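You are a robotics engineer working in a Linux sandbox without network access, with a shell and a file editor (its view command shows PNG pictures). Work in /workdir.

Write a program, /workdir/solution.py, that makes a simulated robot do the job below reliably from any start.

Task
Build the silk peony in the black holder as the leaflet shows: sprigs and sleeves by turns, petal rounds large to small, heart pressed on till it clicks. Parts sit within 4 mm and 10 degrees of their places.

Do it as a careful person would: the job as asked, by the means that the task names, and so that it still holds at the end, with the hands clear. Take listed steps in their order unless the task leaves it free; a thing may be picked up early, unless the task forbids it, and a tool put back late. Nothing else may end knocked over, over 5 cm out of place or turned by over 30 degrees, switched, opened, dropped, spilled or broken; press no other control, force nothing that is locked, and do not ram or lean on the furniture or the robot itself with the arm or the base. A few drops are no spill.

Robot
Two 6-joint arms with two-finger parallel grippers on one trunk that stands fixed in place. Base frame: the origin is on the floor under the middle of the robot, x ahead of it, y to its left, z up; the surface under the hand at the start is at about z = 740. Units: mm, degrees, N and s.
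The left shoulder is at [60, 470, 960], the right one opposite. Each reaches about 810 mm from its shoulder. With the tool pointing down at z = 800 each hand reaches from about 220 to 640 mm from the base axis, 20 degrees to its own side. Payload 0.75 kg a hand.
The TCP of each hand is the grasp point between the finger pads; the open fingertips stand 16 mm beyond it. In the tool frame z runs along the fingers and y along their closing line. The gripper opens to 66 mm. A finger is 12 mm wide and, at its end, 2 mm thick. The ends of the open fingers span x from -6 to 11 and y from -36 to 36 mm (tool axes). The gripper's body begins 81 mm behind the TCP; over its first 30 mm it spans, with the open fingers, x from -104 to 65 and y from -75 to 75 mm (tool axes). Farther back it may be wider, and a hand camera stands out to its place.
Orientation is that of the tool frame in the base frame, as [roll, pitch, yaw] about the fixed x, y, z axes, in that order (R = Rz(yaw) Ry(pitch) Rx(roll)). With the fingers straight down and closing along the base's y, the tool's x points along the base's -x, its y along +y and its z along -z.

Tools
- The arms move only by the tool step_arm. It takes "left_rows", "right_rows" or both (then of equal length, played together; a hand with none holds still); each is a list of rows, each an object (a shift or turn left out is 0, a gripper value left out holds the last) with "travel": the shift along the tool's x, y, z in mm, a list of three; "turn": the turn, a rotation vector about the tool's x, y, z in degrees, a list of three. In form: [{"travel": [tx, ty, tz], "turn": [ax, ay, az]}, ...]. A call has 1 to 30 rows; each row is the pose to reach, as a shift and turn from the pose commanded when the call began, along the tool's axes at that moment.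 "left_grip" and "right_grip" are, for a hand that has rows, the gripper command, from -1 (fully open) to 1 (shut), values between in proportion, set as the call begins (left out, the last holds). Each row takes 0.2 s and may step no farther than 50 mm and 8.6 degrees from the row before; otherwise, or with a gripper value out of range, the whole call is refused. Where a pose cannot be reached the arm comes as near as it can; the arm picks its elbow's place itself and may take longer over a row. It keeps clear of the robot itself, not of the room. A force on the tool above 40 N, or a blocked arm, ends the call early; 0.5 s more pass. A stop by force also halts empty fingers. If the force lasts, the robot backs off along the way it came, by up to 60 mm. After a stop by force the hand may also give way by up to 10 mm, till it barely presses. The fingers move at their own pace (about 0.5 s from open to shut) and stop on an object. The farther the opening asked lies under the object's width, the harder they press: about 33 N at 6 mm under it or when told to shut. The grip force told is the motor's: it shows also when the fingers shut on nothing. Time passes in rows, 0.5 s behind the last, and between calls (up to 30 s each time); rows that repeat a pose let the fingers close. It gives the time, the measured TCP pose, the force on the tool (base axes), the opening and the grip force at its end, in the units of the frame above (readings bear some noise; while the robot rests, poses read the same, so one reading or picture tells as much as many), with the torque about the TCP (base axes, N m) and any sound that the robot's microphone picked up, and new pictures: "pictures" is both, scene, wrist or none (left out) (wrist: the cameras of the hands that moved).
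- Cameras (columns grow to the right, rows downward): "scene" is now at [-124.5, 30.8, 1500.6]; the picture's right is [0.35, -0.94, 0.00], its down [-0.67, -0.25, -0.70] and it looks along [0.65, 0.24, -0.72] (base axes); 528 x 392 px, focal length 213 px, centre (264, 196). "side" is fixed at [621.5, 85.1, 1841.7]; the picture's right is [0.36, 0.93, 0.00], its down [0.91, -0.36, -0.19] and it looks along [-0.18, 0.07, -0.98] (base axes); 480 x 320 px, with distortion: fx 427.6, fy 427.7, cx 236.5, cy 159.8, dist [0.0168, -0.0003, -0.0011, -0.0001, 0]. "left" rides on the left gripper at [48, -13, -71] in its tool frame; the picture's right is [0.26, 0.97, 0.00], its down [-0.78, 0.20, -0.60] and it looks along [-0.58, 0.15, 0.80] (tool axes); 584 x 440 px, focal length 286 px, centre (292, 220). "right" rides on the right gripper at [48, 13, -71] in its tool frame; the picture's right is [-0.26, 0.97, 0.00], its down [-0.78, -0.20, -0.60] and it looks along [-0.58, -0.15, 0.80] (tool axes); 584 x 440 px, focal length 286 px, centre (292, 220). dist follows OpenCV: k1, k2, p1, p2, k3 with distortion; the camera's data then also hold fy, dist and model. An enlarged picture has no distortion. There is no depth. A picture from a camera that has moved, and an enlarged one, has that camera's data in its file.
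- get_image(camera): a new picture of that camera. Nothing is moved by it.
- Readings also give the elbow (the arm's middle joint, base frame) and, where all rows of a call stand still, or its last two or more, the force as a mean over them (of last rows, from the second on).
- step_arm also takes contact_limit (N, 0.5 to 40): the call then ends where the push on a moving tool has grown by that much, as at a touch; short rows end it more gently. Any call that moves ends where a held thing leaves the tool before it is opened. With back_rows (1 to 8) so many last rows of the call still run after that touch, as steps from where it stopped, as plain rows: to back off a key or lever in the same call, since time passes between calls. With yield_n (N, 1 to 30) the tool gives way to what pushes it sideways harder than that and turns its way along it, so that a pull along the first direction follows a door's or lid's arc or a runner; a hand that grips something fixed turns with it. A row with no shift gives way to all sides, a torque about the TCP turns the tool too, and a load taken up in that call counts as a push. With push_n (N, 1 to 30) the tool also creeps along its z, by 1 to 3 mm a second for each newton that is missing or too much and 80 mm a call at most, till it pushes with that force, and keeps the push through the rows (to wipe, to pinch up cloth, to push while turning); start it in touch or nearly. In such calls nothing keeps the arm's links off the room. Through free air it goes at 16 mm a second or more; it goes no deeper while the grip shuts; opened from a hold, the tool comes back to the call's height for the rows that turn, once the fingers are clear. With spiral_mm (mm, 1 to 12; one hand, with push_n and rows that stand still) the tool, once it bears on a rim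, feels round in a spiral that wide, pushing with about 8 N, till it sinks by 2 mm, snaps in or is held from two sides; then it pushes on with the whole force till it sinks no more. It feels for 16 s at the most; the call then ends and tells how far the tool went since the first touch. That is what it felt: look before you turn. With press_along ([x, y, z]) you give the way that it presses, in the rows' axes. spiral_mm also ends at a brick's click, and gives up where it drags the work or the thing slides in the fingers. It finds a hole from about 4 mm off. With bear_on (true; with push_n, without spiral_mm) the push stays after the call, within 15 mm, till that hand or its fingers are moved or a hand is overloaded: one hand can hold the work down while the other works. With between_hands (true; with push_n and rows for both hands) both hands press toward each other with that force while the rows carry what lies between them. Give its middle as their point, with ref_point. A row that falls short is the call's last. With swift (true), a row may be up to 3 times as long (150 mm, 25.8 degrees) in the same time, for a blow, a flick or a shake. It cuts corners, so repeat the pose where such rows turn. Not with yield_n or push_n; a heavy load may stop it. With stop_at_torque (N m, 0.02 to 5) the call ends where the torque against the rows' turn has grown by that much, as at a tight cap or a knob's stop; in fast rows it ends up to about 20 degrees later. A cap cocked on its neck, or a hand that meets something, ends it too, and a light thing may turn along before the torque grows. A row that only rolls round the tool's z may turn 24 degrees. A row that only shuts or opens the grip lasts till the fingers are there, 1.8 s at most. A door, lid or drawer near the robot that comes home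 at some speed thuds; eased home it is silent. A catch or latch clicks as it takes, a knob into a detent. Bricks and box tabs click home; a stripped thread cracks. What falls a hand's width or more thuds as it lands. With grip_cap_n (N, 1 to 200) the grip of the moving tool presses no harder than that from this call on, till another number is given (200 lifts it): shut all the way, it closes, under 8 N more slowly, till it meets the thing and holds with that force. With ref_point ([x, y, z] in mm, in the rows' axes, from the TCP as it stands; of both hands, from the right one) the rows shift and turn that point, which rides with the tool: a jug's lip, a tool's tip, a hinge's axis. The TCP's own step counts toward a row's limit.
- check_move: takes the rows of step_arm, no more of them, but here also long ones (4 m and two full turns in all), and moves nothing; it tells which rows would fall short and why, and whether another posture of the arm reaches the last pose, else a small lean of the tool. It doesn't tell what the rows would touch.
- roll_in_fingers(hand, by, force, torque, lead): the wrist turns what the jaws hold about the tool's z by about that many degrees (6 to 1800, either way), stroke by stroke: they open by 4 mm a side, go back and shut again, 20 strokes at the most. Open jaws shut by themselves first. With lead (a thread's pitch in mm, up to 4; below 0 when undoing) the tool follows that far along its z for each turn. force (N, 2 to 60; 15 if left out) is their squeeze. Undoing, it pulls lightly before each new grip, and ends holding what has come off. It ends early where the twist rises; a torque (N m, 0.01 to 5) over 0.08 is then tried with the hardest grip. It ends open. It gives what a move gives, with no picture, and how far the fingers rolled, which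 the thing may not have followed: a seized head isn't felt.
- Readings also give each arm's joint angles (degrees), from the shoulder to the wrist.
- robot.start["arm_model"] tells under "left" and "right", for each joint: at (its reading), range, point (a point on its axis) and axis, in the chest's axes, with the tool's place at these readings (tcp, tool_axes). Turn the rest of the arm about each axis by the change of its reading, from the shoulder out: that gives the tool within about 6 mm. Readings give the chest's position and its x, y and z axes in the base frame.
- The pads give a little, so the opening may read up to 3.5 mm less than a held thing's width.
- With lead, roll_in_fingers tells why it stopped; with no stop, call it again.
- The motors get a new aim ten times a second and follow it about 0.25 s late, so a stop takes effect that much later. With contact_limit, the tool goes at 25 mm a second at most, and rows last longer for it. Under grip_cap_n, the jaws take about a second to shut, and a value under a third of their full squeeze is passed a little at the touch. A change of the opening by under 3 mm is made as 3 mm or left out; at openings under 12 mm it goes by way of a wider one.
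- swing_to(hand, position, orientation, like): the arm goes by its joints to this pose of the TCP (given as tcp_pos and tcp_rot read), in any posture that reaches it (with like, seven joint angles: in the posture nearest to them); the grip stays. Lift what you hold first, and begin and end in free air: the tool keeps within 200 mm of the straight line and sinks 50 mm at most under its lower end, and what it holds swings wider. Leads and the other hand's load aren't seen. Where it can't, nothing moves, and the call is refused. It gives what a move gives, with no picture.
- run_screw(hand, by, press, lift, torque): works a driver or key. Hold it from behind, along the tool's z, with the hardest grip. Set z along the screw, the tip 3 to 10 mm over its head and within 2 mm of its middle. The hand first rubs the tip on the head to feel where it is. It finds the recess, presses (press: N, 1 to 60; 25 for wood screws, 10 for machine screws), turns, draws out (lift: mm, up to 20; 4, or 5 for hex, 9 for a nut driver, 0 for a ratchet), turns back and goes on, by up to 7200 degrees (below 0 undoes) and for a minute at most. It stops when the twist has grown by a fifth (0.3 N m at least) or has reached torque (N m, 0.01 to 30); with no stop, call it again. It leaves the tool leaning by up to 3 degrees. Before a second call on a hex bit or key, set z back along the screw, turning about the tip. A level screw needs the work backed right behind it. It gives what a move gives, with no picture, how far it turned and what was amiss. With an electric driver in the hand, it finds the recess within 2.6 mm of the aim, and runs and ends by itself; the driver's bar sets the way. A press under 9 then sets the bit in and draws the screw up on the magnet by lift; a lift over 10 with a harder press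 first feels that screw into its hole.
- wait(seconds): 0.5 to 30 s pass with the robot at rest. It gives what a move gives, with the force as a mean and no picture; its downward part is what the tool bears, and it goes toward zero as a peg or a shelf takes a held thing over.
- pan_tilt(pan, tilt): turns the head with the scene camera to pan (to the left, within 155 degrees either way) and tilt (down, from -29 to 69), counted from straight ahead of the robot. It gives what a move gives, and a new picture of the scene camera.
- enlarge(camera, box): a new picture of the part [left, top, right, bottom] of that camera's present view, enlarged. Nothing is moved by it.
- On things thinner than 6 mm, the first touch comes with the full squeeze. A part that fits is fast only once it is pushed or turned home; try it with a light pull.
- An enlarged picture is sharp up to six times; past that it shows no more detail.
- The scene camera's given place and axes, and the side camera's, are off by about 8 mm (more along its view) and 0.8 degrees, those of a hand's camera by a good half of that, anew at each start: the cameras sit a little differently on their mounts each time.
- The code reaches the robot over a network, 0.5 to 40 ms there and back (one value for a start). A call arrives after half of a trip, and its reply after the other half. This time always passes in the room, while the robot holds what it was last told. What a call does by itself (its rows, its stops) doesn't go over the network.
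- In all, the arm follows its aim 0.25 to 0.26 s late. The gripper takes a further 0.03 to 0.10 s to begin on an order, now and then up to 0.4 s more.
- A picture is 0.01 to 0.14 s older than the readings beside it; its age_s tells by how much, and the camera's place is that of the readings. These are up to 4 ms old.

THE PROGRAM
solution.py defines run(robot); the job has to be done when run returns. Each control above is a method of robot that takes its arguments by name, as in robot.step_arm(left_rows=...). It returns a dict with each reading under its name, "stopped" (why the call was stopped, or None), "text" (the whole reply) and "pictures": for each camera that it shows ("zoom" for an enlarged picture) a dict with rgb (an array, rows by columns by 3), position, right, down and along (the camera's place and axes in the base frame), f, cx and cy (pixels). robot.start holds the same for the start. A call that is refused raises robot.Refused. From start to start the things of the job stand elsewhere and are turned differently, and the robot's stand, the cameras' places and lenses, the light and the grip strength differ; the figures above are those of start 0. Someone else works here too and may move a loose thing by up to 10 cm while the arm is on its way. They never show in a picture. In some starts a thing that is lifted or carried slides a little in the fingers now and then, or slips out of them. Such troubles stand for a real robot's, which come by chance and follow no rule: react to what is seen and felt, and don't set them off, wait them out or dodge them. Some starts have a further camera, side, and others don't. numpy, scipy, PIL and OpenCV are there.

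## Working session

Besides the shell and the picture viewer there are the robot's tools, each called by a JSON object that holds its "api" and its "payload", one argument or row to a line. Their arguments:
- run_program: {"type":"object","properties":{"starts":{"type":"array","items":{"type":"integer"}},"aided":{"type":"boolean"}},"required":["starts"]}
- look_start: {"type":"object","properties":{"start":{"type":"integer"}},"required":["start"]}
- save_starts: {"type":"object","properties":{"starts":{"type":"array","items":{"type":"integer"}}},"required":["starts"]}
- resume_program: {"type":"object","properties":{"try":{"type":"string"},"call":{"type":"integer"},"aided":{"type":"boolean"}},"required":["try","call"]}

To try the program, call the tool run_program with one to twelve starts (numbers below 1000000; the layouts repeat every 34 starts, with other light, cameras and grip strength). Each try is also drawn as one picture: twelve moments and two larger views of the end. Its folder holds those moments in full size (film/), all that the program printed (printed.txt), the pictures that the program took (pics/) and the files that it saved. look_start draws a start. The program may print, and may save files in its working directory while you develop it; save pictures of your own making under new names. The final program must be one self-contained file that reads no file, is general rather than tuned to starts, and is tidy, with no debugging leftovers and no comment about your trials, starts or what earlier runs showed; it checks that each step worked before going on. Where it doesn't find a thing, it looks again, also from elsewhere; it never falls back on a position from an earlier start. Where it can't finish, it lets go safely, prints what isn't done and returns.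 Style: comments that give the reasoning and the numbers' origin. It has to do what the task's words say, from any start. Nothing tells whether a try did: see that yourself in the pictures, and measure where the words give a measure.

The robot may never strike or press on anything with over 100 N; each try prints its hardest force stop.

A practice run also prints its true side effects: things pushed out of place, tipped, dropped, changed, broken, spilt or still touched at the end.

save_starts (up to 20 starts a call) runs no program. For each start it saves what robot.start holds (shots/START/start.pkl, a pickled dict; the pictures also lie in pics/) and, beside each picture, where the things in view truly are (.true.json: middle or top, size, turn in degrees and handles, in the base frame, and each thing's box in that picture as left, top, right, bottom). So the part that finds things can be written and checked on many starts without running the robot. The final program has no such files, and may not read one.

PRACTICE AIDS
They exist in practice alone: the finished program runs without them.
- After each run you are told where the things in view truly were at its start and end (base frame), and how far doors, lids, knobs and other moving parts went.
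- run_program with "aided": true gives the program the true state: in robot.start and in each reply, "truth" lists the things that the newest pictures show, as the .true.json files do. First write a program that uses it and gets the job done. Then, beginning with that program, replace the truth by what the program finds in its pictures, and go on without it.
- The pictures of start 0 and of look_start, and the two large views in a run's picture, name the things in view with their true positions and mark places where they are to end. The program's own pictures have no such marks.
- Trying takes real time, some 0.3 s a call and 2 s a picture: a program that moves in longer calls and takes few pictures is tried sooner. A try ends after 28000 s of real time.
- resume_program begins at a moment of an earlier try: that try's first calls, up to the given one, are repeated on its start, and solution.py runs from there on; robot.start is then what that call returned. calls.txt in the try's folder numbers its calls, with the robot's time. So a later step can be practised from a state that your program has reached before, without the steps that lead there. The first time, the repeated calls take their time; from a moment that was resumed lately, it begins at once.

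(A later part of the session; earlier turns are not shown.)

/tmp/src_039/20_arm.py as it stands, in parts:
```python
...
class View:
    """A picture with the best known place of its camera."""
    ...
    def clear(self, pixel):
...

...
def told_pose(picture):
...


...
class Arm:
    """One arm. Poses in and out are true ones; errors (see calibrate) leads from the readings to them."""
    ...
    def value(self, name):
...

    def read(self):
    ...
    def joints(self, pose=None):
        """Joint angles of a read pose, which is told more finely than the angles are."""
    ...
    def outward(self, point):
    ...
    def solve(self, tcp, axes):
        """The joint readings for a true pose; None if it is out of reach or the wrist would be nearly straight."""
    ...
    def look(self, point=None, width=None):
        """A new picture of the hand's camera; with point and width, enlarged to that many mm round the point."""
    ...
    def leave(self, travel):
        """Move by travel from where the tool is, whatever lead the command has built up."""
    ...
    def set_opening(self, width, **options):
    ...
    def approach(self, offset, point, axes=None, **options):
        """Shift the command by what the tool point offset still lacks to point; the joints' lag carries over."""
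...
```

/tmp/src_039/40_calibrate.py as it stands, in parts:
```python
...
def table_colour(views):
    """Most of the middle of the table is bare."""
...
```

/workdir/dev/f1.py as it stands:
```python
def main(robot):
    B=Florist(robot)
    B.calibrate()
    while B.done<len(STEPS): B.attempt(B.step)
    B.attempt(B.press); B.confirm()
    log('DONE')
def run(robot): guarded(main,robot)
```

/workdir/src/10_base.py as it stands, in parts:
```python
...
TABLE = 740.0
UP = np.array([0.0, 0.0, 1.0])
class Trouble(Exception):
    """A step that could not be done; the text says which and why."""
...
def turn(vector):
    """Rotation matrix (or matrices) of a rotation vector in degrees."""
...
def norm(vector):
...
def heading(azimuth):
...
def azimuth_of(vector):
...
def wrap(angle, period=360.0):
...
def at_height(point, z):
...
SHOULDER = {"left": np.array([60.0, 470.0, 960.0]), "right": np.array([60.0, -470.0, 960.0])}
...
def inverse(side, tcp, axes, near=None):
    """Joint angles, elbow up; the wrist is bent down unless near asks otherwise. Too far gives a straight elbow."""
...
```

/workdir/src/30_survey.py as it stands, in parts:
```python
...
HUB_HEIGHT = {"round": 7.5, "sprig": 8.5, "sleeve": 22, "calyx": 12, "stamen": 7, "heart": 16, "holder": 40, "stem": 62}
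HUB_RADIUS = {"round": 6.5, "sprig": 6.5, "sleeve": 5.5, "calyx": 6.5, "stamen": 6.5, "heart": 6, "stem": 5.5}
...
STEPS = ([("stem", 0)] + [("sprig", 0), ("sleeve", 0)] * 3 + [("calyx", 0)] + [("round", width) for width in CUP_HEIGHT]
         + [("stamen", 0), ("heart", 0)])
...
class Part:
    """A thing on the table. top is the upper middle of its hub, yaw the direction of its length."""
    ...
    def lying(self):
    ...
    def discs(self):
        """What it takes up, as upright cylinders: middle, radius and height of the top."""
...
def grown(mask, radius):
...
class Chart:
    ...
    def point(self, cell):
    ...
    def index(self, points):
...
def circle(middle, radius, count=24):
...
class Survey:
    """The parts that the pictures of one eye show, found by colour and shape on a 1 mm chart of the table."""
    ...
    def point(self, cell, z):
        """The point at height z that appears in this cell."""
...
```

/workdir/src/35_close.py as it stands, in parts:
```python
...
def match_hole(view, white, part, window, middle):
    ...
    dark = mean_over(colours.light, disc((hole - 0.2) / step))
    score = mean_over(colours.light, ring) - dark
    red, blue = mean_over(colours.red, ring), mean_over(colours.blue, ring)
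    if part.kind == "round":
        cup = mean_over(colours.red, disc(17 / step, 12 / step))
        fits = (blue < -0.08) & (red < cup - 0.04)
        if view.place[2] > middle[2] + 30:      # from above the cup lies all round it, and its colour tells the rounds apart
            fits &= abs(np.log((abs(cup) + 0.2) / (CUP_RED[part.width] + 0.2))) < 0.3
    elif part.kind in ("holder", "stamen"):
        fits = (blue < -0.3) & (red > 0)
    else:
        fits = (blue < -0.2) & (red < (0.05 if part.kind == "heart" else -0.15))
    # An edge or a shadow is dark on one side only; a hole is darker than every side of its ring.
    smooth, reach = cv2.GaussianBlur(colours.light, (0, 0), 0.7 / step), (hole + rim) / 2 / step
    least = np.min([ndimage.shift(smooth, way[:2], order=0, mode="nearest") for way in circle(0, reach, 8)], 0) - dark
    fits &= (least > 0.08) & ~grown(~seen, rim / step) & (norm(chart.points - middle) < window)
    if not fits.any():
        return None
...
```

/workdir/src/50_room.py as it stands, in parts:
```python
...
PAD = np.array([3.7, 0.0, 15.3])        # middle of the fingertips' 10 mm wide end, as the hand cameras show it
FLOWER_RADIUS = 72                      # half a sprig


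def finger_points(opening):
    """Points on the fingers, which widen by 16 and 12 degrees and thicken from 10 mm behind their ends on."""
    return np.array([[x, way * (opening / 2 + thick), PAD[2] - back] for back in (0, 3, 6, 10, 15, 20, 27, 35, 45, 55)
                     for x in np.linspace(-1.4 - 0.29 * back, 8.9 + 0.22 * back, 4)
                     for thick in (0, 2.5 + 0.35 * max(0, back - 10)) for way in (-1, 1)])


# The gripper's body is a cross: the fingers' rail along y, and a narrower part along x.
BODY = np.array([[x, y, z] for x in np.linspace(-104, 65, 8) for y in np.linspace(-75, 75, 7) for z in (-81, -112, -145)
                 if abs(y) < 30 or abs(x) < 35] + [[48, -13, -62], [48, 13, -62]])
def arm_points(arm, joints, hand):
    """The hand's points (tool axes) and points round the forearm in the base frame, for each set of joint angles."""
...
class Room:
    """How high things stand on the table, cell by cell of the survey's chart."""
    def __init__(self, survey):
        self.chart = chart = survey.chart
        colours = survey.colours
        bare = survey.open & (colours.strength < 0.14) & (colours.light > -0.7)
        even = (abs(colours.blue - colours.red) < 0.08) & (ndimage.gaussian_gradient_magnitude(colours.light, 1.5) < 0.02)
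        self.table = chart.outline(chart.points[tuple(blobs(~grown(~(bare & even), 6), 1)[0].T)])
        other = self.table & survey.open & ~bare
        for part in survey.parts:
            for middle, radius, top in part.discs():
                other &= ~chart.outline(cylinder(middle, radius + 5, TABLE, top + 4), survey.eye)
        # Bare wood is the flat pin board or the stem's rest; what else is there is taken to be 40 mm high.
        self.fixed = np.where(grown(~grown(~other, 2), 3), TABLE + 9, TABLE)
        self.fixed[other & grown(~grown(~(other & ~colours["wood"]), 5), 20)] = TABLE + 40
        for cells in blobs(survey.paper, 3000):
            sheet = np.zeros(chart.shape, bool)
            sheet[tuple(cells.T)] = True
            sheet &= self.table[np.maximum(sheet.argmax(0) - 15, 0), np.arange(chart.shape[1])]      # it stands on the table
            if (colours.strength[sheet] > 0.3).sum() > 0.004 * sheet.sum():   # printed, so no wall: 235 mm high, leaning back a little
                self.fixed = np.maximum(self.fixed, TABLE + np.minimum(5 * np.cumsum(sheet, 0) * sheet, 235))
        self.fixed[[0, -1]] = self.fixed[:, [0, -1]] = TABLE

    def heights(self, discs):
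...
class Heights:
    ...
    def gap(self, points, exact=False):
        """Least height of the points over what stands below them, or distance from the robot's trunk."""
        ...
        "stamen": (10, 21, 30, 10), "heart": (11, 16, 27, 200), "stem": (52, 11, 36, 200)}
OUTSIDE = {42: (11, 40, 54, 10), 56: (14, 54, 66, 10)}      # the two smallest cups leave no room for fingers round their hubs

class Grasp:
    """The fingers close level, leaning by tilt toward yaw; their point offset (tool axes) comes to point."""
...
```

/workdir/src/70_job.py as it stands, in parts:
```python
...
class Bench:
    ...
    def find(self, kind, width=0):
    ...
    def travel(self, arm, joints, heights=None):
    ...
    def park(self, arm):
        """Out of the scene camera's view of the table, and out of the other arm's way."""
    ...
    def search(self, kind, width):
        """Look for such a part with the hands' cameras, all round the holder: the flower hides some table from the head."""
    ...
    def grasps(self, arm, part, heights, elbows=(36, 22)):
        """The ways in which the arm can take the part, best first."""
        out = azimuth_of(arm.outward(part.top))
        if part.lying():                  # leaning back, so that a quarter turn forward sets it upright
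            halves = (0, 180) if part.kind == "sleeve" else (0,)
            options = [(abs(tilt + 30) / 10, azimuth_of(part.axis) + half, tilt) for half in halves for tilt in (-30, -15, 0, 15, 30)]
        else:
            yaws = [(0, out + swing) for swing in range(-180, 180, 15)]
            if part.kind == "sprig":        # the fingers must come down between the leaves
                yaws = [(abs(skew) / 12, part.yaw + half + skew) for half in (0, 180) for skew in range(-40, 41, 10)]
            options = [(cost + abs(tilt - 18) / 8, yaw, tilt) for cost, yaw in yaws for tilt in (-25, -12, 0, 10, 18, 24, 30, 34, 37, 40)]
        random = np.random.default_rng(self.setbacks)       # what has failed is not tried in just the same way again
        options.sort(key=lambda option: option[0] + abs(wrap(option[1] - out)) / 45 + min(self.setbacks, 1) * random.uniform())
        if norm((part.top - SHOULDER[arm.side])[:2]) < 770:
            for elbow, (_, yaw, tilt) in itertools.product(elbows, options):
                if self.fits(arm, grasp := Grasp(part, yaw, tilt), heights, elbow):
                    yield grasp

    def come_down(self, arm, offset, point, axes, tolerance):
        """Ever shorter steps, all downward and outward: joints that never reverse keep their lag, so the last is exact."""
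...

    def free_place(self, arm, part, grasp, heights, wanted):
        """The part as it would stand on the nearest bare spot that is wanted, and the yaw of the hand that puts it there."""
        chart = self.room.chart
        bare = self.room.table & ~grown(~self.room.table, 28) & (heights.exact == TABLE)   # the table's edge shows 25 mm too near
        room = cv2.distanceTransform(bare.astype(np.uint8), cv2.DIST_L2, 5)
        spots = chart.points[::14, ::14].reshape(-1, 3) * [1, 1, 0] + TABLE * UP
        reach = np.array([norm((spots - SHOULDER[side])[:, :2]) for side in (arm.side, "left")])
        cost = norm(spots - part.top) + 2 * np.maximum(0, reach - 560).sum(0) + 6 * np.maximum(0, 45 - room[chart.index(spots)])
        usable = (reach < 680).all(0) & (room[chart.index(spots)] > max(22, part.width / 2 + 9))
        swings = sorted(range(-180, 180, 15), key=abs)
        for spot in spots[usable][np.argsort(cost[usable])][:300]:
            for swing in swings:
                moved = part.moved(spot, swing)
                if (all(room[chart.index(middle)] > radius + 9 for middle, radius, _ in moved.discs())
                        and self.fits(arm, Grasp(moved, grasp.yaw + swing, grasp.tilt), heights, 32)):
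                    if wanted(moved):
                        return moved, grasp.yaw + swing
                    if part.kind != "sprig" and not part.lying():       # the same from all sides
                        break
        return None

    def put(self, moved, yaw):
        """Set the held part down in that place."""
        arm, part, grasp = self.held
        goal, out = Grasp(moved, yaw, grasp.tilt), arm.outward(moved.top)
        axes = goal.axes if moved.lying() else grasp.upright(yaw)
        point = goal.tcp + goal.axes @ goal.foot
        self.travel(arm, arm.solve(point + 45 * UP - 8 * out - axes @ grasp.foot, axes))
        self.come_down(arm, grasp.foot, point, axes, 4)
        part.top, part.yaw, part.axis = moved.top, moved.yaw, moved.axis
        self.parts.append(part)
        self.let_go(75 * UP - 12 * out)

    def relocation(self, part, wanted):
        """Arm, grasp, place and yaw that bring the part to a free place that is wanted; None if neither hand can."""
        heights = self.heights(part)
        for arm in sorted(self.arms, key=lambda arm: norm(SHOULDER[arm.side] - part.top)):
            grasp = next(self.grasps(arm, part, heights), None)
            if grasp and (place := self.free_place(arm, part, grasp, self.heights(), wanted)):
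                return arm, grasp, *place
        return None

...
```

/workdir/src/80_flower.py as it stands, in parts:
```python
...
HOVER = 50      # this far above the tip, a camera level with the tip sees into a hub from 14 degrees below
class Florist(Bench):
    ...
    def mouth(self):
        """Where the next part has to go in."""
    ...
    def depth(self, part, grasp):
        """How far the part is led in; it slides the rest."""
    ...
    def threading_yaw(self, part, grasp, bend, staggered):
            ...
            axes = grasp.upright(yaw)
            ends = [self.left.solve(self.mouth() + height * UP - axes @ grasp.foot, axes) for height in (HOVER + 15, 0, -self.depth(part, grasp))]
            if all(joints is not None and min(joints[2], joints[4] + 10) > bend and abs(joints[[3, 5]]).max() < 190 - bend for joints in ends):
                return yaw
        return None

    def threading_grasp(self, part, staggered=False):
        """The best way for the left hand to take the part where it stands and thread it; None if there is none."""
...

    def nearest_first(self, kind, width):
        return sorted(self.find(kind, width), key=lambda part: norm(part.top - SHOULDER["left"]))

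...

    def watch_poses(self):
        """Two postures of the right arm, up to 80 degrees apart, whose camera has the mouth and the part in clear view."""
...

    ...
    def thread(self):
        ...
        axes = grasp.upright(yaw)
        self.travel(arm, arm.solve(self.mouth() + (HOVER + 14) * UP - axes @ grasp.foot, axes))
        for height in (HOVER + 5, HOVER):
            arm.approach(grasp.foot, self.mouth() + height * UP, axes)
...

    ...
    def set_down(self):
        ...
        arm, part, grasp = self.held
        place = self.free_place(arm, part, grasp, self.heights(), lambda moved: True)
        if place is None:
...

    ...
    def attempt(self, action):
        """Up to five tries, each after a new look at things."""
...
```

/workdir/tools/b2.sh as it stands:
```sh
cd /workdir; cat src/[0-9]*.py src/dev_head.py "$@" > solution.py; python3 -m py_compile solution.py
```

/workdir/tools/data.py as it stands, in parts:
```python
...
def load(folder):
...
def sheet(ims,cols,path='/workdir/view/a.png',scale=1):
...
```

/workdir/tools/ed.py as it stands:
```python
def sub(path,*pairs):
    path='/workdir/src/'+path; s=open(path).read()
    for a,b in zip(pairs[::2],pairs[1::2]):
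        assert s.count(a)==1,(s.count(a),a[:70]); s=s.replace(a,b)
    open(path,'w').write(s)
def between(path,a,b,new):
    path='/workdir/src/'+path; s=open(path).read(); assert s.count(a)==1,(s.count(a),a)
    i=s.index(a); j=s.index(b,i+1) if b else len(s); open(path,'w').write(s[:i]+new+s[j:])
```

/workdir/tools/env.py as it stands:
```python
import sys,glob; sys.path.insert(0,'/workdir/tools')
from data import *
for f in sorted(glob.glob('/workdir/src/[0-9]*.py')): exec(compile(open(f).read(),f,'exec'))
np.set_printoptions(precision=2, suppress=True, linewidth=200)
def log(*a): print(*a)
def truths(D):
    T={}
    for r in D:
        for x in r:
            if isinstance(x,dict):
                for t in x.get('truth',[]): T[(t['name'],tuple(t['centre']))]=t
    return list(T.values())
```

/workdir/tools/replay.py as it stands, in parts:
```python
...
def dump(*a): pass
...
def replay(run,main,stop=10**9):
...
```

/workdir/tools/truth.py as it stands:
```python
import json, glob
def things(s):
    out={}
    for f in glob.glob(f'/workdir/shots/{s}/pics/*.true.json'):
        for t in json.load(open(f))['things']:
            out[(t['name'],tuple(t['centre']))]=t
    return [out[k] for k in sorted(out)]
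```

```bash
cd /workdir && python3 tools/pics.py 041_start18 4 0.4 right 85-112; grep -h calibrated runs/041_*/log.txt | cut -c1-60; cat > tools/mkstate.py <<'EOF'
# calibrated states of runs, for dry runs
exec(open('/workdir/tools/replay.py').read())
import pickle,os
os.makedirs('/workdir/states',exist_ok=True)
from truth import things
NM={'stem holder':'holder','flower stem':'stem','leaf sprig':'sprig','stem sleeve':'sleeve','calyx':'calyx','petal round':'round','stamen ring':'stamen','flower heart':'heart'}
for run in sys.argv[1:]:
    D=load(run); s=int(run.split('start')[1])
    V=[View(r[3]['pictures']['zoom'],*told_pose(r[3]['pictures']['zoom'])) for r in D[:14] if r[0]=='enlarge']
    sc=[r for r in D if r[0]=='portrait']
    if sc:
        for v in V: v.place,v.axes=sc[0][2]
    S=Survey(V,table_colour(V)); R=Room(S)
    kinds=[(p.kind,p.width) for p in S.parts]; want=STEPS+[('holder',0)]
    odd=[(k,kinds.count(k)) for k in set(kinds+want) if kinds.count(k)!=want.count(k)]
    worst=[]
    for t in things(s%34):
        k=NM.get(t['name'])
        if not k: continue
        c=[p for p in S.parts if p.kind==k and (k!='round' or p.width==t['size'][0])]
        if not c or k=='stem': continue
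        p=min(c,key=lambda p:norm(p.top[:2]-t['centre'][:2])); worst.append((round(norm(p.top[:2]-t['centre'][:2])),str(p)))
        if t['tilt']>60: p.lie=heading(t['yaw']+90)
    print(run,odd,sorted(worst)[-2:])
    pickle.dump((S.parts,R,D[0][1]),open(f'/workdir/states/{s%34}.pkl','wb'))
EOF
python3 tools/mkstate.py $(cd runs; ls -d 041_* 040_start[24] 039_start5 039_start7 039_start11)
```

```text
4
69 94s calibrated 0.08752451904864689 [51, 71, 37] [ 0.04 -0
69 100s calibrated 0.13625482269913647 [51, 79, 27] [ 0.62  
69 99s calibrated 0.08131484658544075 [40, 65, 26] [  0.12  
69 94s calibrated 0.08490767546769717 [35, 69, 25] [-1.23  0
69 101s calibrated 0.12767827576506363 [40, 65, 27] [ 0.13  
69 97s calibrated 0.09699239086697986 [42, 63, 26] [ -0.39  
69 98s calibrated 0.11476909025927284 [40, 78, 27] [-0.23 -0
69 98s calibrated 0.08996726248457776 [38, 79, 27] [  0.27  
69 95s calibrated 0.09858527653175031 [46, 71, 31] [ 0.68 -0
69 100s calibrated 0.09543079672916832 [46, 54, 28] [ 1.14  
69 99s calibrated 0.099178694871771 [45, 72, 24] [ 0.65 -0.1
69 99s calibrated 0.10584931586339152 [43, 69, 25] [-0.14 -0
039_start11 [] [(4, '70 mm petal round'), (6, '122 mm petal round')]
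039_start5 [] [(11, 'sprig'), (12, '122 mm petal round')]
039_start7 [] [(5, 'sprig'), (6, 'calyx')]
040_start2 [] [(6, '122 mm petal round'), (6, 'sleeve')]
040_start4 [] [(8, 'sleeve'), (10, 'calyx')]
041_start10 [] [(8, 'sprig'), (9, 'calyx')]
041_start12 [] [(8, '122 mm petal round'), (8, 'sleeve')]
041_start13 [] [(5, 'sleeve'), (6, '122 mm petal round')]
041_start14 [] [(6, 'sprig'), (8, 'calyx')]
041_start15 [] [(8, 'sleeve'), (10, 'sleeve')]
041_start16 [] [(6, 'calyx'), (9, 'heart')]
041_start17 [] [(6, '122 mm petal round'), (6, 'calyx')]
041_start18 [] [(4, '98 mm petal round'), (4, 'calyx')]
041_start19 [] [(7, 'calyx'), (9, 'sleeve')]
041_start3 [] [(6, 'calyx'), (8, '122 mm petal round')]
041_start6 [] [(9, 'calyx'), (9, 'sleeve')]
041_start8 [] [(6, '122 mm petal round'), (10, 'calyx')]
```

View /workdir/view/a.png

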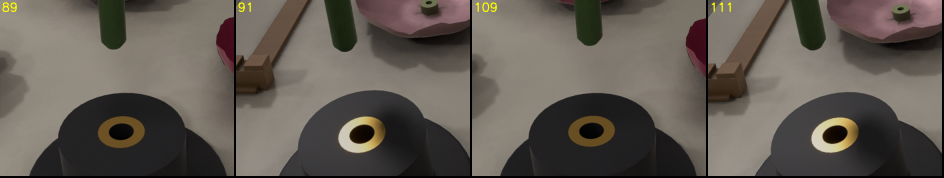

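```bash
cd /workdir && python3 - <<'EOF'
exec(open('/workdir/tools/ed.py').read())
sub('35_close.py','''    elif part.kind in ("holder", "stamen"):
        fits = (blue < -0.3) & (red > 0)''','''    elif part.kind in ("holder", "stamen"):
        fits = (blue < (-0.3 if part.kind == "stamen" else -0.12)) & (red > 0)      # glare pales the brass''')
EOF
cat > tools/dry.py <<'EOF'
# dry.py layouts...: the whole plan on a perfect robot
exec(open('/workdir/tools/env.py').read())
import pickle,time,os,traceback
VERB=os.environ.get('V')
LOG=[]
def log(*a):
    LOG.append(a)
    if VERB and a[0] in('relocate','blocked','TROUBLE','gripped','watch'): print('  ',*a)
def dump(*a): pass
class Rec: n=0
class Mock:
    Refused=KeyError
    def __init__(s,start): s.start=start; s.r=dict(start,text='heard: click',stopped=None); s.width=13; s.calls=0
    def set(s,side,p,a):
        q=inverse(side,p,a,np.delete(s.r[side+'_joint angles'],2))
        s.r=dict(s.r); s.r[side+'_tcp_pos']=p; s.r[side+'_tcp_rot']=Rotation.from_matrix(a).as_euler('xyz',degrees=True); s.r[side+'_joint angles']=np.insert(q,2,0)
    def step_arm(s,**k):
        s.calls+=1
        for side in('left','right'):
            if side+'_rows' in k:
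                p=np.array(s.r[side+'_tcp_pos']); a=Rotation.from_euler('xyz',s.r[side+'_tcp_rot'],degrees=True).as_matrix(); row=k[side+'_rows'][-1]
                s.set(side,p+a@row['travel'],a@turn(row['turn']))
                if side+'_grip' in k: s.r[side+'_gripper_width']=(1-k[side+'_grip'])*33 or s.width
        return s.r
    def swing_to(s,hand,position,orientation,like):
        s.set(hand,np.array(position),Rotation.from_euler('xyz',orientation,degrees=True).as_matrix()); return s.r
Arm.look=lambda *a:None
class Dry(Florist):
    def inspect(s,arm,part,views):
        if hasattr(part,'lie'):
            part.axis=part.lie; part.top=at_height(part.top,TABLE+HUB_RADIUS[part.kind])+part.axis*HUB_HEIGHT[part.kind]/2; del part.lie
    def take(s,arm,part,grasp):
        s.robot.width=grasp.width; s.takes+=1; s.tilts.append(grasp.tilt); return super().take(arm,part,grasp)
    def sight(s):
        s.right.set_opening(66)
        for j in s.watch_poses(): s.travel(s.right,j)
        return s.mouth()
    def confirm(s):
        for arm in s.arms: s.park(arm)
    def scene_views(s): s.confirm()
    def survey(s,v): pass
def dry(n):
    global B
    parts,room,start=pickle.load(open(f'/workdir/states/{n}.pkl','rb')); LOG.clear()
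    B=Dry(Mock(start)); B.takes=0; B.tilts=[]; B.confirm(); B.parts,B.room=parts,room; t=time.time(); out='ok'
    try:
        while B.done<len(STEPS): B.attempt(B.step)
        B.attempt(B.press)
    except Trouble as e: out=f'FAIL at {B.done}: {e}'
    print(n,out,'takes',B.takes,'blocked',[str(a[1])[:6] for a in LOG if a[0]=='blocked'],'troubles',[str(a[1]) for a in LOG if a[0]=='TROUBLE'][:3],'tilt>33:',sum(t>33 for t in B.tilts),f'{time.time()-t:.0f}s',flush=True)
if __name__=='__main__':
    for n in sys.argv[1:]: dry(n)
EOF
export OMP_NUM_THREADS=1; (timeout 560 python3 tools/dry.py 7 11 4 5 2 3 6 8 10 > /tmp/d1.txt 2>&1 &  timeout 560 python3 tools/dry.py 12 13 14 15 16 17 18 19 > /tmp/d2.txt 2>&1; wait); cat /tmp/d1.txt /tmp/d2.txt
```

```text
/workdir/src/20_arm.py:67: UserWarning: Gimbal lock detected. Setting third angle to zero since it is not possible to uniquely determine all angles.
  self.reply = getattr(self.robot, control)(**arguments)
7 FAIL at 5: the sprig cannot be reached takes 9 blocked ['70 mm ', '84 mm ', 'sprig', 'sprig'] troubles ['the sprig cannot be reached', 'the sprig cannot be reached', 'the sprig cannot be reached'] tilt>33: 0 21s
11 FAIL at 3: the sprig cannot be reached takes 9 blocked ['70 mm ', 'sprig', 'sleeve'] troubles ['the sprig cannot be reached', 'the sprig cannot be reached', 'the sprig cannot be reached'] tilt>33: 0 20s
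4 FAIL at 3: the sprig cannot be reached takes 8 blocked ['42 mm ', 'sprig'] troubles ['the sprig cannot be reached', 'the sprig cannot be reached', 'the sprig cannot be reached'] tilt>33: 0 83s
5 ok takes 25 blocked [] troubles [] tilt>33: 0 25s
2 ok takes 27 blocked [] troubles [] tilt>33: 15 28s
3 ok takes 25 blocked ['sprig', 'sprig'] troubles [] tilt>33: 1 29s
6 ok takes 25 blocked ['stamen'] troubles [] tilt>33: 3 21s
8 FAIL at 5: the sprig cannot be reached takes 7 blocked ['sprig'] troubles ['the sprig cannot be reached', 'the sprig cannot be reached', 'the sprig cannot be reached'] tilt>33: 0 17s
10 FAIL at 12: the 70 mm petal round cannot be reached takes 17 blocked ['70 mm '] troubles ['the 70 mm petal round cannot be reached', 'the 70 mm petal round cannot be reached', 'the 70 mm petal round cannot be reached'] tilt>33: 3 15s
12 ok takes 24 blocked [] troubles [] tilt>33: 4 21s
13 ok takes 24 blocked [] troubles [] tilt>33: 17 23s
14 FAIL at 1: the sprig cannot be reached takes 4 blocked ['42 mm ', '56 mm ', '70 mm ', 'sprig', 'sprig', 'sprig'] troubles ['the sprig cannot be reached', 'the sprig cannot be reached', 'the sprig cannot be reached'] tilt>33: 0 19s
15 ok takes 24 blocked ['sprig'] troubles [] tilt>33: 2 25s
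16 FAIL at 5: the sprig cannot be reached takes 10 blocked ['stamen', '70 mm ', 'sprig', 'sprig'] troubles ['the sprig cannot be reached', 'the sprig cannot be reached', 'the sprig cannot be reached'] tilt>33: 1 22s
17 ok takes 25 blocked [] troubles [] tilt>33: 16 29s
18 FAIL at 16: the heart cannot be reached takes 26 blocked ['56 mm ', '70 mm '] troubles ['the heart cannot be reached', 'the heart cannot be reached', 'the heart cannot be reached'] tilt>33: 5 36s
19 ok takes 24 blocked ['stamen', '70 mm '] troubles [] tilt>33: 3 23s
```

```bash
cd /workdir && cat > /tmp/t.py <<'EOF'
__name__='x'; exec(open('/workdir/tools/dry.py').read())
ims=[]
for n,kind,w in ((10,'round',70),(18,'heart',0),(14,'sprig',0),(8,'sprig',0)):
    dry(n)
    for part in B.find(kind,w):
        H=B.heights(part); print(part,part.top,[(a.side,round(norm((part.top-SHOULDER[a.side])[:2])),[(round(g.yaw),g.tilt) for g in itertools.islice(B.grasps(a,part,H),3)]) for a in B.arms])
    H=B.heights().exact; I=cv2.applyColorMap(np.clip((H-TABLE)**.5*16,0,255).astype(np.uint8),cv2.COLORMAP_TURBO)[...,::-1].copy(); I[~B.room.table]//=2
    for s in SHOULDER.values():
        for r in (680,720): I[abs(norm((B.room.chart.points-s)[...,:2])-r)<1]=255
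    ims.append(I[:560][::-1,::-1])
sheet(ims,2,scale=.55)
EOF
python3 -W ignore /tmp/t.py | cut -c1-220
```

```text
10 FAIL at 12: the 70 mm petal round cannot be reached takes 17 blocked ['70 mm '] troubles ['the 70 mm petal round cannot be reached', 'the 70 mm petal round cannot be reached', 'the 70 mm petal round cannot be reached'
70 mm petal round [621.51  -3.99 747.5 ] [('left', 735, []), ('right', 730, [])]
18 FAIL at 16: the heart cannot be reached takes 26 blocked ['56 mm ', '70 mm '] troubles ['the heart cannot be reached', 'the heart cannot be reached', 'the heart cannot be reached'] tilt>33: 5 31s
heart [386. -18. 756.] [('left', 587, []), ('right', 557, [])]
14 FAIL at 1: the sprig cannot be reached takes 4 blocked ['42 mm ', '56 mm ', '70 mm ', 'sprig', 'sprig', 'sprig'] troubles ['the sprig cannot be reached', 'the sprig cannot be reached', 'the sprig cannot be reached'] t
sprig [ 459.  -348.   748.5] [('left', 910, []), ('right', 417, [(84, 18), (74, 18), (84, 24)])]
sprig [ 514.  -296.   748.5] [('left', 890, []), ('right', 486, [(92, 18), (82, 18), (92, 24)])]
sprig [ 605.  -396.   748.5] [('left', 1023, []), ('right', 550, [(72, 18), (62, 18), (72, 24)])]
8 FAIL at 5: the sprig cannot be reached takes 7 blocked ['sprig'] troubles ['the sprig cannot be reached', 'the sprig cannot be reached', 'the sprig cannot be reached'] tilt>33: 0 17s
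sprig [ 466.  -256.   748.5] [('left', 832, []), ('right', 459, [(96, 18), (86, 18), (96, 24)])]
```

View /workdir/view/a.png

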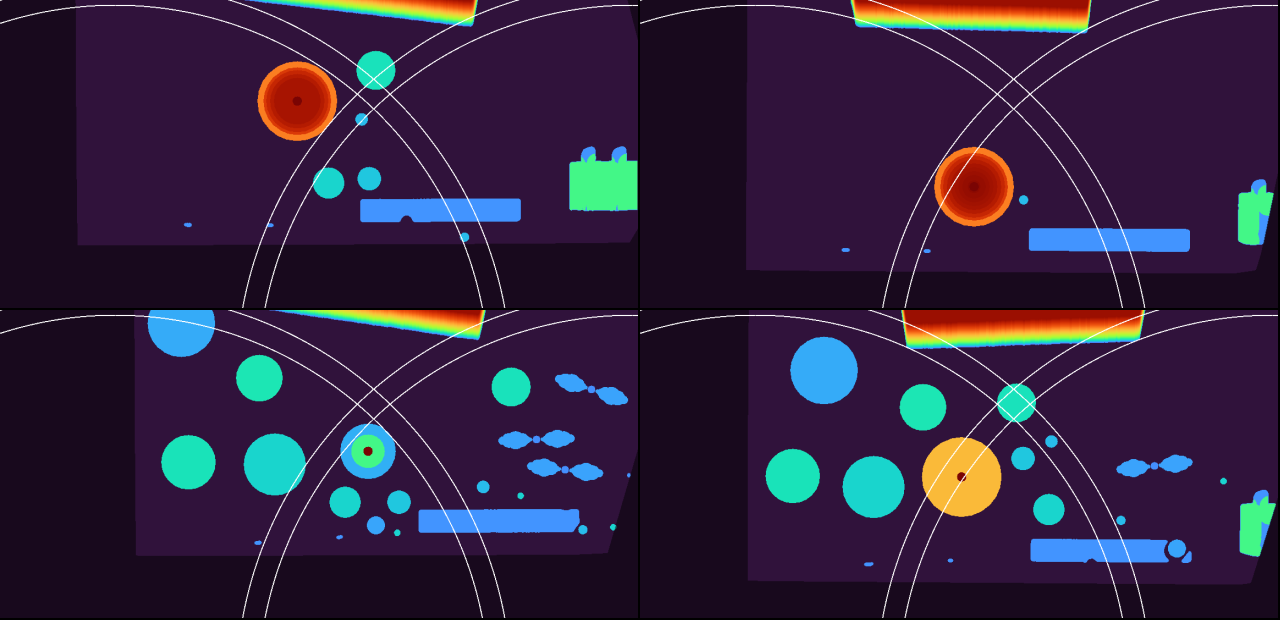

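```bash
cd /workdir && cat > /tmp/t.py <<'EOF'
__name__='x'; exec(open('/workdir/tools/dry.py').read())
from truth import things
for n in range(34):
    T=things(n); d=lambda t:[round(norm((np.array(t['centre'])-s)[:2])) for s in SHOULDER.values()]
    h=[t for t in T if t['name']=='stem holder'][0]
    print(n,'H',d(h),[(t['name'][:5],int(t['size'][0]),min(d(t))) for t in T if min(d(t))>690],end=' | ')
print()
dry(10); part=B.find('round',70)[0]; H=B.heights(part)
for arm in B.arms:
  for tilt in (37,40,43,46):
    g=Grasp(part,azimuth_of(arm.outward(part.top)),tilt); j=inverse(arm.side,g.tcp,g.axes)
    print(arm.side,tilt,j,H.gap(g.tcp+finger_points(22)@g.axes.T,exact=True),H.gap(arm_points(arm,j,BODY)))
EOF
python3 -W ignore /tmp/t.py | cut -c1-2000
```

```text
0 H [511, 777] [] | 1 H [560, 755] [('petal', 70, 724)] | 2 H [631, 685] [] | 3 H [502, 688] [] | 4 H [542, 650] [] | 5 H [570, 716] [] | 6 H [474, 705] [] | 7 H [572, 640] [] | 8 H [535, 685] [('petal', 70, 700)] | 9 H [572, 809] [('petal', 70, 712), ('petal', 122, 719)] | 10 H [604, 785] [('petal', 70, 725)] | 11 H [603, 625] [] | 12 H [489, 726] [('petal', 70, 703)] | 13 H [621, 698] [] | 14 H [627, 646] [] | 15 H [588, 764] [] | 16 H [566, 659] [('petal', 70, 692)] | 17 H [624, 693] [] | 18 H [529, 644] [] | 19 H [482, 704] [('petal', 70, 702)] | 20 H [582, 672] [] | 21 H [510, 793] [('petal', 70, 728)] | 22 H [550, 754] [('petal', 70, 734), ('petal', 122, 691)] | 23 H [576, 727] [('petal', 70, 696)] | 24 H [525, 828] [('leaf ', 140, 693)] | 25 H [598, 663] [('petal', 70, 695), ('petal', 122, 697)] | 26 H [534, 743] [('petal', 70, 693)] | 27 H [520, 663] [] | 28 H [651, 781] [('petal', 70, 716), ('petal', 122, 693)] | 29 H [564, 685] [('petal', 70, 703)] | 30 H [457, 770] [('petal', 70, 710)] | 31 H [669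, 656] [] | 32 H [642, 628] [('petal', 70, 703)] | 33 H [599, 764] [('petal', 70, 708)] | 
10 FAIL at 12: the 70 mm petal round cannot be reached takes 17 blocked ['70 mm '] troubles ['the 70 mm petal round cannot be reached', 'the 70 mm petal round cannot be reached', 'the 70 mm petal round cannot be reached'] tilt>33: 3 16s
left 37 [40.17 82.51 11.31  0.   49.18 -0.  ] 2.0000000000001137 [-181.49]
left 40 [40.17 77.57 22.68  0.   39.76 -0.  ] 2.0000000000001137 [-187.29]
left 43 [40.17 73.18 33.06  0.   30.77 -0.  ] 2.0000000000001137 [-192.83]
left 46 [40.17 70.79 39.52  0.   23.69 -0.  ] 2.0 [-198.46]
right 37 [39.69 82.54 11.31 -0.   49.15  0.  ] 2.0 [40.22]
right 40 [39.69 73.95 30.06 -0.   35.99 -0.  ] 2.0000000000001137 [36.08]
right 43 [39.69 70.93 37.69  0.   28.38  0.  ] 2.0000000000001137 [31.87]
right 46 [39.69 69.   43.24 -0.   21.76  0.  ] 2.0 [27.57]
```

```bash
cd /workdir && python3 - <<'EOF'
import pickle
s=pickle.load(open('shots/10/start.pkl','rb'))
for j in s['arm_model']['right']['joints'] if 'joints' in s['arm_model']['right'] else [s['arm_model']['right']]: print(j)
EOF
grep -n "check_move" dev/*.py | cut -c1-140 | head; grep -h -i "gripped 70\|relocate 70" runs/*/log.txt | head -5
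```

```text
{'at': [52.95, 21.98, 0.0, 67.19, 0.03, 91.53, 52.81], 'range': [[-175.0, 175.0], [-104.0, 70.0], [0.0, 0.0], [2.0, 178.0], [-175.0, 175.0], [-105.0, 126.0], [-175.0, 175.0]], 'point': [[60.0, -470.0, -48.1], [60.0, -470.0, 0.0], [60.0, -470.0, 0.0], [160.9, -336.3, 255.9], [281.4, -176.7, 258.8], [341.7, -96.9, 260.3], [340.9, -97.9, 155.6]], 'axis': [[0.0, 0.0, 1.0], [-0.7981, 0.6026, 0.0], [0.0, 0.0, 0.0], [-0.7981, 0.6026, 0.0], [0.6025, 0.798, 0.0146], [-0.7981, 0.6026, 0.0005], [-0.0077, -0.0094, -0.9999]], 'slides': [False, False, False, False, False, False, False], 'tcp': [340.2, -98.8, 60.6], 'tool_axes': [[-1.0, -0.0016, 0.007], [-0.0017, 1.0, -0.0094], [-0.0069, -0.0094, -0.9999]]}
dev/e1.py:13:    print(robot.check_move(left_rows=[{'travel':[0,0,100]},{'travel':[0,0,300]}]))
dev/e10.py:10:        r=robot.check_move(left_rows=rows); return r
dev/e15.py:12:            r=robot.check_move(**{arm.side+'_rows':[{'travel':(a.T@(p-tcp)).tolist(),'turn':turn_of(a.T@ax).tolist()}]})
dev/f2.py:9:        out.append(('right',p,ax,q,B.robot.check_move(right_rows=[{'travel':(a.T@(p-tcp)).tolist(),'turn':turn_of(a.T@ax).tolist
805 1066s relocate 70 mm petal round right [330.  66. 747.] 38.965157804086125
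820 1084s gripped 70 mm petal round 11.8 38.965157804086125 24 [-0.41  0.   -0.91] [ 7.35 -0.   18.63]
848 1121s gripped 70 mm petal round 11.8 -56.24452636143469 24 [-0.42 -0.   -0.91] [ 9.2 -0.  18. ]
863 1140s relocate 70 mm petal round right [330.  66. 747.] 39.014809066885384
879 1158s gripped 70 mm petal round 11.8 39.014809066885384 24 [-0.43 -0.   -0.9 ] [ 5.67 -0.   19.2 ]
```

```bash
cd /workdir && cat > /tmp/e.py <<'EOF'
exec(open('/workdir/tools/ed.py').read())
sub('50_room.py','''        other = self.table & survey.open & ~bare
''','''        # Things may be put where there is no wood, even under a part. The table's edge shows up to 25 mm too near.
        wood = ~grown(~grown(~grown(~(colours["wood"] & survey.open), 1), 13), 12)
        self.spare = ~grown(~self.table, 25) & ~wood
        other = self.table & survey.open & ~bare
''',
'''OUTSIDE = {42''','''STEEPEST = {70: 40, 84: 40, 98: 43}      # the most that fingers inside a cup can lean before they touch its rim
OUTSIDE = {42''',
'''FLOWER_RADIUS = 72                      # half a sprig
''','''FLOWER_RADIUS = 72                      # half a sprig
SPAN = 720                              # how far from its shoulder a leaning hand still takes things off the table


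def reach(side, points):
    return norm((points - SHOULDER[side])[..., :2])


def shared(points):
    """Whether both hands get there. That patch is small, and all parts from the right have to pass through it."""
    return np.maximum(reach("left", points), reach("right", points)) < SPAN
''')
sub('70_job.py','''for tilt in (-25, -12, 0, 10, 18, 24, 30, 34, 37, 40)]''','''for tilt in (-25, -12, 0, 10, 18, 24, 30, 34, 37, 40, 43)
                       if tilt <= STEEPEST.get(part.width, 90)]''',
'''if norm((part.top - SHOULDER[arm.side])[:2]) < 770:''','''if reach(arm.side, part.top) < SPAN:''')
between('70_job.py','    def free_place(','    def put(self','''    def free_place(self, arm, part, grasp, wanted, passing):
        """The part as it would stand on the handiest bare spot that is wanted, and the yaw of the hand that puts it there.

        The spot is in the left hand's reach if the part is passing, else outside the shared patch."""
        chart, heights = self.room.chart, self.heights()
        room = cv2.distanceTransform(np.uint8(self.room.spare & (heights.exact == TABLE)), cv2.DIST_L2, 5)
        spots = chart.points[::9, ::9].reshape(-1, 3) * [1, 1, 0] + TABLE * UP
        far = np.maximum(reach(arm.side, spots), reach("left", spots) * passing)
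        usable = (far < SPAN - 10) & (passing | ~shared(spots)) & (room[chart.index(spots)] > 20)
        spots, far = spots[usable], far[usable]
        cost = norm(spots - part.top) / 3 + 2 * np.maximum(0, far - 560) + 6 * np.maximum(0, 45 - room[chart.index(spots)])
        options, refused = [], []
        for swing in range(-180, 180, 15):
            askew = abs(wrap(grasp.yaw + swing - azimuth_of((spots - SHOULDER[arm.side]).T)))
            free = np.all([room[chart.index(spots + middle)] > radius + 6 for middle, radius, _ in part.moved(0 * UP, swing).discs()], 0)
            options += [(cost[k] + askew[k], k, swing) for k in np.flatnonzero(free & (askew < (181 if part.lying() else 80)))]
        for _, k, swing in sorted(options):
            moved, turned = part.moved(spots[k], swing), swing * (part.kind == "sprig" or part.lying())
            if any(turned == other and norm(spots[k] - spot) < 20 for spot, other in refused):
                continue
            if self.fits(arm, Grasp(moved, grasp.yaw + swing, grasp.tilt), heights, 32):
                if wanted(moved):
                    return moved, grasp.yaw + swing
                refused.append((spots[k], turned))
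        return None

''')
between('70_job.py','    def relocation(self',None,'''    def relocation(self, part, wanted, arms=None, passing=True):
        """Arm, grasp, place and yaw that bring the part to a free place that is wanted; None if none of the arms can."""
        for arm in arms or sorted(self.arms, key=lambda arm: reach(arm.side, part.top)):
            least = -90
            for grasp in itertools.islice(self.grasps(arm, part, self.heights(part)), 100):
                if grasp.tilt > least:          # only a hand that leans more gets farther
                    if place := self.free_place(arm, part, grasp, wanted, passing):
                        return arm, grasp, *place
                    least = grasp.tilt + 8
        return None

    def relocate(self, part, *wishes):
        """False if there is no way. True if the part was moved, or was found to lie otherwise than was thought."""
        if plan := self.relocation(part, *wishes):
            arm, grasp, moved, yaw = plan
            log("relocate", part, arm.side, part.top, moved.top, yaw)
            if self.take(arm, part, grasp):
                self.put(moved, yaw)
        return plan is not None

    def draw_near(self, part):
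        """Draw a round whose hub is out of reach 50 mm closer, with the fingertips inside its cup. False if neither hand can."""
        heights = self.heights(part)
        for arm, aside, tilt in itertools.product(sorted(self.arms, key=lambda arm: reach(arm.side, part.top)), (0, 25, -25, 45, -45), (37, 40, 43, 46)):
            yaw = azimuth_of(arm.outward(part.top))
            way, grasp = -heading(yaw + aside), Grasp(part, yaw, tilt)
            grasp.point = at_height(part.top + way * part.width / 4, TABLE + 3)
            grasp.tcp, grasp.opening = grasp.point - grasp.axes @ grasp.offset, 0
            swept = np.concatenate([circle(part.top + way * along, part.width / 2 + 2) for along in (20, 35, 50)])
            if self.fits(arm, grasp, heights, 22) and (heights.exact[heights.chart.index(swept)] == TABLE).all():
                log("draw", part, arm.side, part.top, aside, tilt)
                self.park(self.other(arm))
                arm.set_opening(0)
                self.travel(arm, arm.solve(grasp.tcp + 45 * UP + 8 * way, grasp.axes))
                self.come_down(arm, grasp.offset, grasp.point, grasp.axes, 3)
                arm.look(part.top, 110)
                for along in (20, 40, 55):
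                    miss = arm.approach(grasp.offset, at_height(grasp.point + along * way, arm.point(grasp.offset)[2]), pace=5)
                    log("drawn", miss, arm.point(grasp.offset), arm.value("wrist_force"))
                    arm.look(part.top + along * way, 110)
                arm.leave(75 * UP)
                part.top = part.top + 50 * way
                self.survey(self.scene_views())
                return True
        return False


''')
between('80_flower.py','    def nearest_first','    def watch_poses','''    def at_turn(self, part):
        """The scene as it will be when the last part of this kind is wanted."""
        turns, later = {step: done for done, step in enumerate(STEPS)}, copy.copy(self)
        later.done = turns[part.kind, part.width]
        later.parts = [other for other in self.parts if turns.get((other.kind, other.width), later.done) >= later.done]
        return later

    def set_aside(self, part, arms):
        """Move a part out of the shared patch: to the right, or to where the left hand will get it at its turn."""
        later = self.at_turn(part)
        return self.relocate(part, lambda moved: reach("left", moved.top) > SPAN > reach("right", moved.top) + 100
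                             or later.threading_grasp(moved), arms, False)

    def neighbours(self, part, within):
        """The small parts that are no farther from this one's edge, nearest first."""
        gaps = {other: min(norm((other.top - middle)[:2]) - radius for middle, radius, _ in part.discs())
                for other in self.parts if other is not part and other.kind in ("sleeve", "calyx", "stamen", "heart")}
        return sorted((other for other in gaps if gaps[other] < within), key=gaps.get)

    def unblock(self, part):
        """One move that helps a part which cannot be fetched at its turn. False if there is none.

        Parts only ever go from the right to the shared patch and on to the left, so this comes to an end."""
        if not any(next(self.grasps(arm, part, self.heights(part)), None) for arm in self.arms):
            return part.kind == "round" and self.draw_near(part) or any(self.set_aside(other, self.arms) for other in self.neighbours(part, 70))
        if self.set_aside(part, [self.left]):
            return True
        later = self.at_turn(part)
        crowd = sorted((other for other in later.parts if shared(other.top) and other.kind != "holder"), key=lambda other: other.top[0] + other.top[1] / 2)
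        if next(later.grasps(self.right, part, later.heights(part)), None) and any(self.set_aside(other, [self.left]) for other in crowd):
            return True
        return not self.threading_grasp(part) and self.relocate(part, self.threading_grasp)

    def prepare(self):
        """Move what the growing flower would put out of reach, while the table's middle is still open."""
        def blocked(part):
            later = self.at_turn(part)
            return not (later.threading_grasp(part) or later.relocation(part, later.threading_grasp))

        for _ in range(20):
            parts = sorted((part for part in self.parts if part.kind not in ("holder", "stem")), key=lambda part: reach("left", part.top))
            if not any(blocked(part) and not log("blocked", part) and self.unblock(part) for part in parts):
                break

    def fetch(self, kind, width):
        """Get such a part into the left hand, clearing it and bringing it within reach as needed."""
        if not self.find(kind, width):
            self.search(kind, width)
        for _ in range(8):
            parts = sorted(self.find(kind, width), key=lambda part: reach("left", part.top))
            if not any(map(self.advance, parts)) and not any(map(self.unblock, parts)):
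                break
            if self.held:
                return
        raise Trouble(f"the {Part(kind, UP, width=width)} " + ("cannot be reached" if parts else "is not in sight"))

    def advance(self, part):
        """One move toward having the part in the left hand. False if there is none."""
        if part.kind == "sprig" and any(self.set_aside(other, self.arms) for other in self.neighbours(part, 9)):
            return True                 # it may have stood on a leaf
        for staggered in (True, False) if part.kind == "sprig" else (False,):
            if grasp := self.threading_grasp(part, staggered):
                self.take(self.left, part, grasp)
                return True
            if self.relocate(part, lambda moved: self.threading_grasp(moved, staggered)):
                return True
        return False

''')
sub('80_flower.py','''            ends = [self.left.solve(self.mouth() + height * UP - axes @ grasp.foot, axes) for height in (HOVER + 15, 0, -self.depth(part, grasp))]
            if all(joints is not None and min(joints[2], joints[4] + 10) > bend and abs(joints[[3, 5]]).max() < 190 - bend for joints in ends):
''','''            ends = [self.left.solve(self.mouth() + height * UP - axes @ grasp.foot, axes) for height in (HOVER + 10, 0, -self.depth(part, grasp))]
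            if all(joints is not None and min(joints[2] + 6, joints[4] + 10) > bend and abs(joints[[3, 5]]).max() < 190 - bend for joints in ends):
''','(HOVER + 14) * UP','(HOVER + 10) * UP','for height in (HOVER + 5, HOVER):','for height in (HOVER + 3, HOVER):',
'''self.free_place(arm, part, grasp, self.heights(), lambda moved: True)''','''self.free_place(arm, part, grasp, lambda moved: True, True)''')
EOF
python3 /tmp/e.py; python3 tools/mkstate.py $(cd runs; ls -d 041_* 040_start[24] 039_start5 039_start7 039_start11) >/dev/null
sed -i "s/'blocked',\[str(a\[1\])\[:6\] for a in LOG if a\[0\]=='blocked'\]/'draws',sum(a[0]=='draw' for a in LOG),'blocked',sorted({str(a[1])[:5] for a in LOG if a[0]=='blocked'})/; s/\[:3\],'tilt/[:1],'tilt/" tools/dry.py
cat > tools/dry.sh <<'EOF'
cd /workdir; export OMP_NUM_THREADS=1 OPENBLAS_NUM_THREADS=1
echo "$@" | tr ' ' '\n' | timeout 570 xargs -P2 -n1 python3 -W ignore tools/dry.py 2>&1 | cut -c1-200
EOF
sh tools/dry.sh 7 11 4 8 10 14 16 18 5 2 3 6 12 13 15 17 19
```

```text
7 ok takes 26 draws 0 blocked ['84 mm'] troubles [] tilt>33: 2 35s
11 ok takes 29 draws 0 blocked ['70 mm', 'sleev', 'sprig'] troubles [] tilt>33: 5 54s
8 ok takes 27 draws 0 blocked ['sleev'] troubles [] tilt>33: 2 28s
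4 ok takes 29 draws 0 blocked ['42 mm', 'sleev', 'sprig'] troubles [] tilt>33: 3 62s
10 ok takes 24 draws 1 blocked ['70 mm'] troubles [] tilt>33: 3 25s
16 ok takes 25 draws 0 blocked [] troubles [] tilt>33: 4 24s
14 ok takes 30 draws 0 blocked ['sprig'] troubles [] tilt>33: 18 37s
5 ok takes 25 draws 0 blocked [] troubles [] tilt>33: 0 24s
18 ok takes 30 draws 0 blocked ['70 mm', 'sprig'] troubles [] tilt>33: 4 53s
2 ok takes 27 draws 0 blocked [] troubles [] tilt>33: 15 27s
6 ok takes 25 draws 0 blocked ['stame'] troubles [] tilt>33: 2 25s
3 ok takes 25 draws 0 blocked [] troubles [] tilt>33: 2 31s
12 ok takes 24 draws 0 blocked [] troubles [] tilt>33: 3 22s
13 ok takes 24 draws 0 blocked [] troubles [] tilt>33: 17 24s
15 ok takes 25 draws 0 blocked ['sprig'] troubles [] tilt>33: 2 25s
17 ok takes 25 draws 0 blocked [] troubles [] tilt>33: 16 24s
19 ok takes 24 draws 0 blocked ['70 mm', 'sleev', 'stame'] troubles [] tilt>33: 4 25s
```

```bash
cd /workdir && sh tools/b2.sh dev/f1.py
```

```text
(no output)
```

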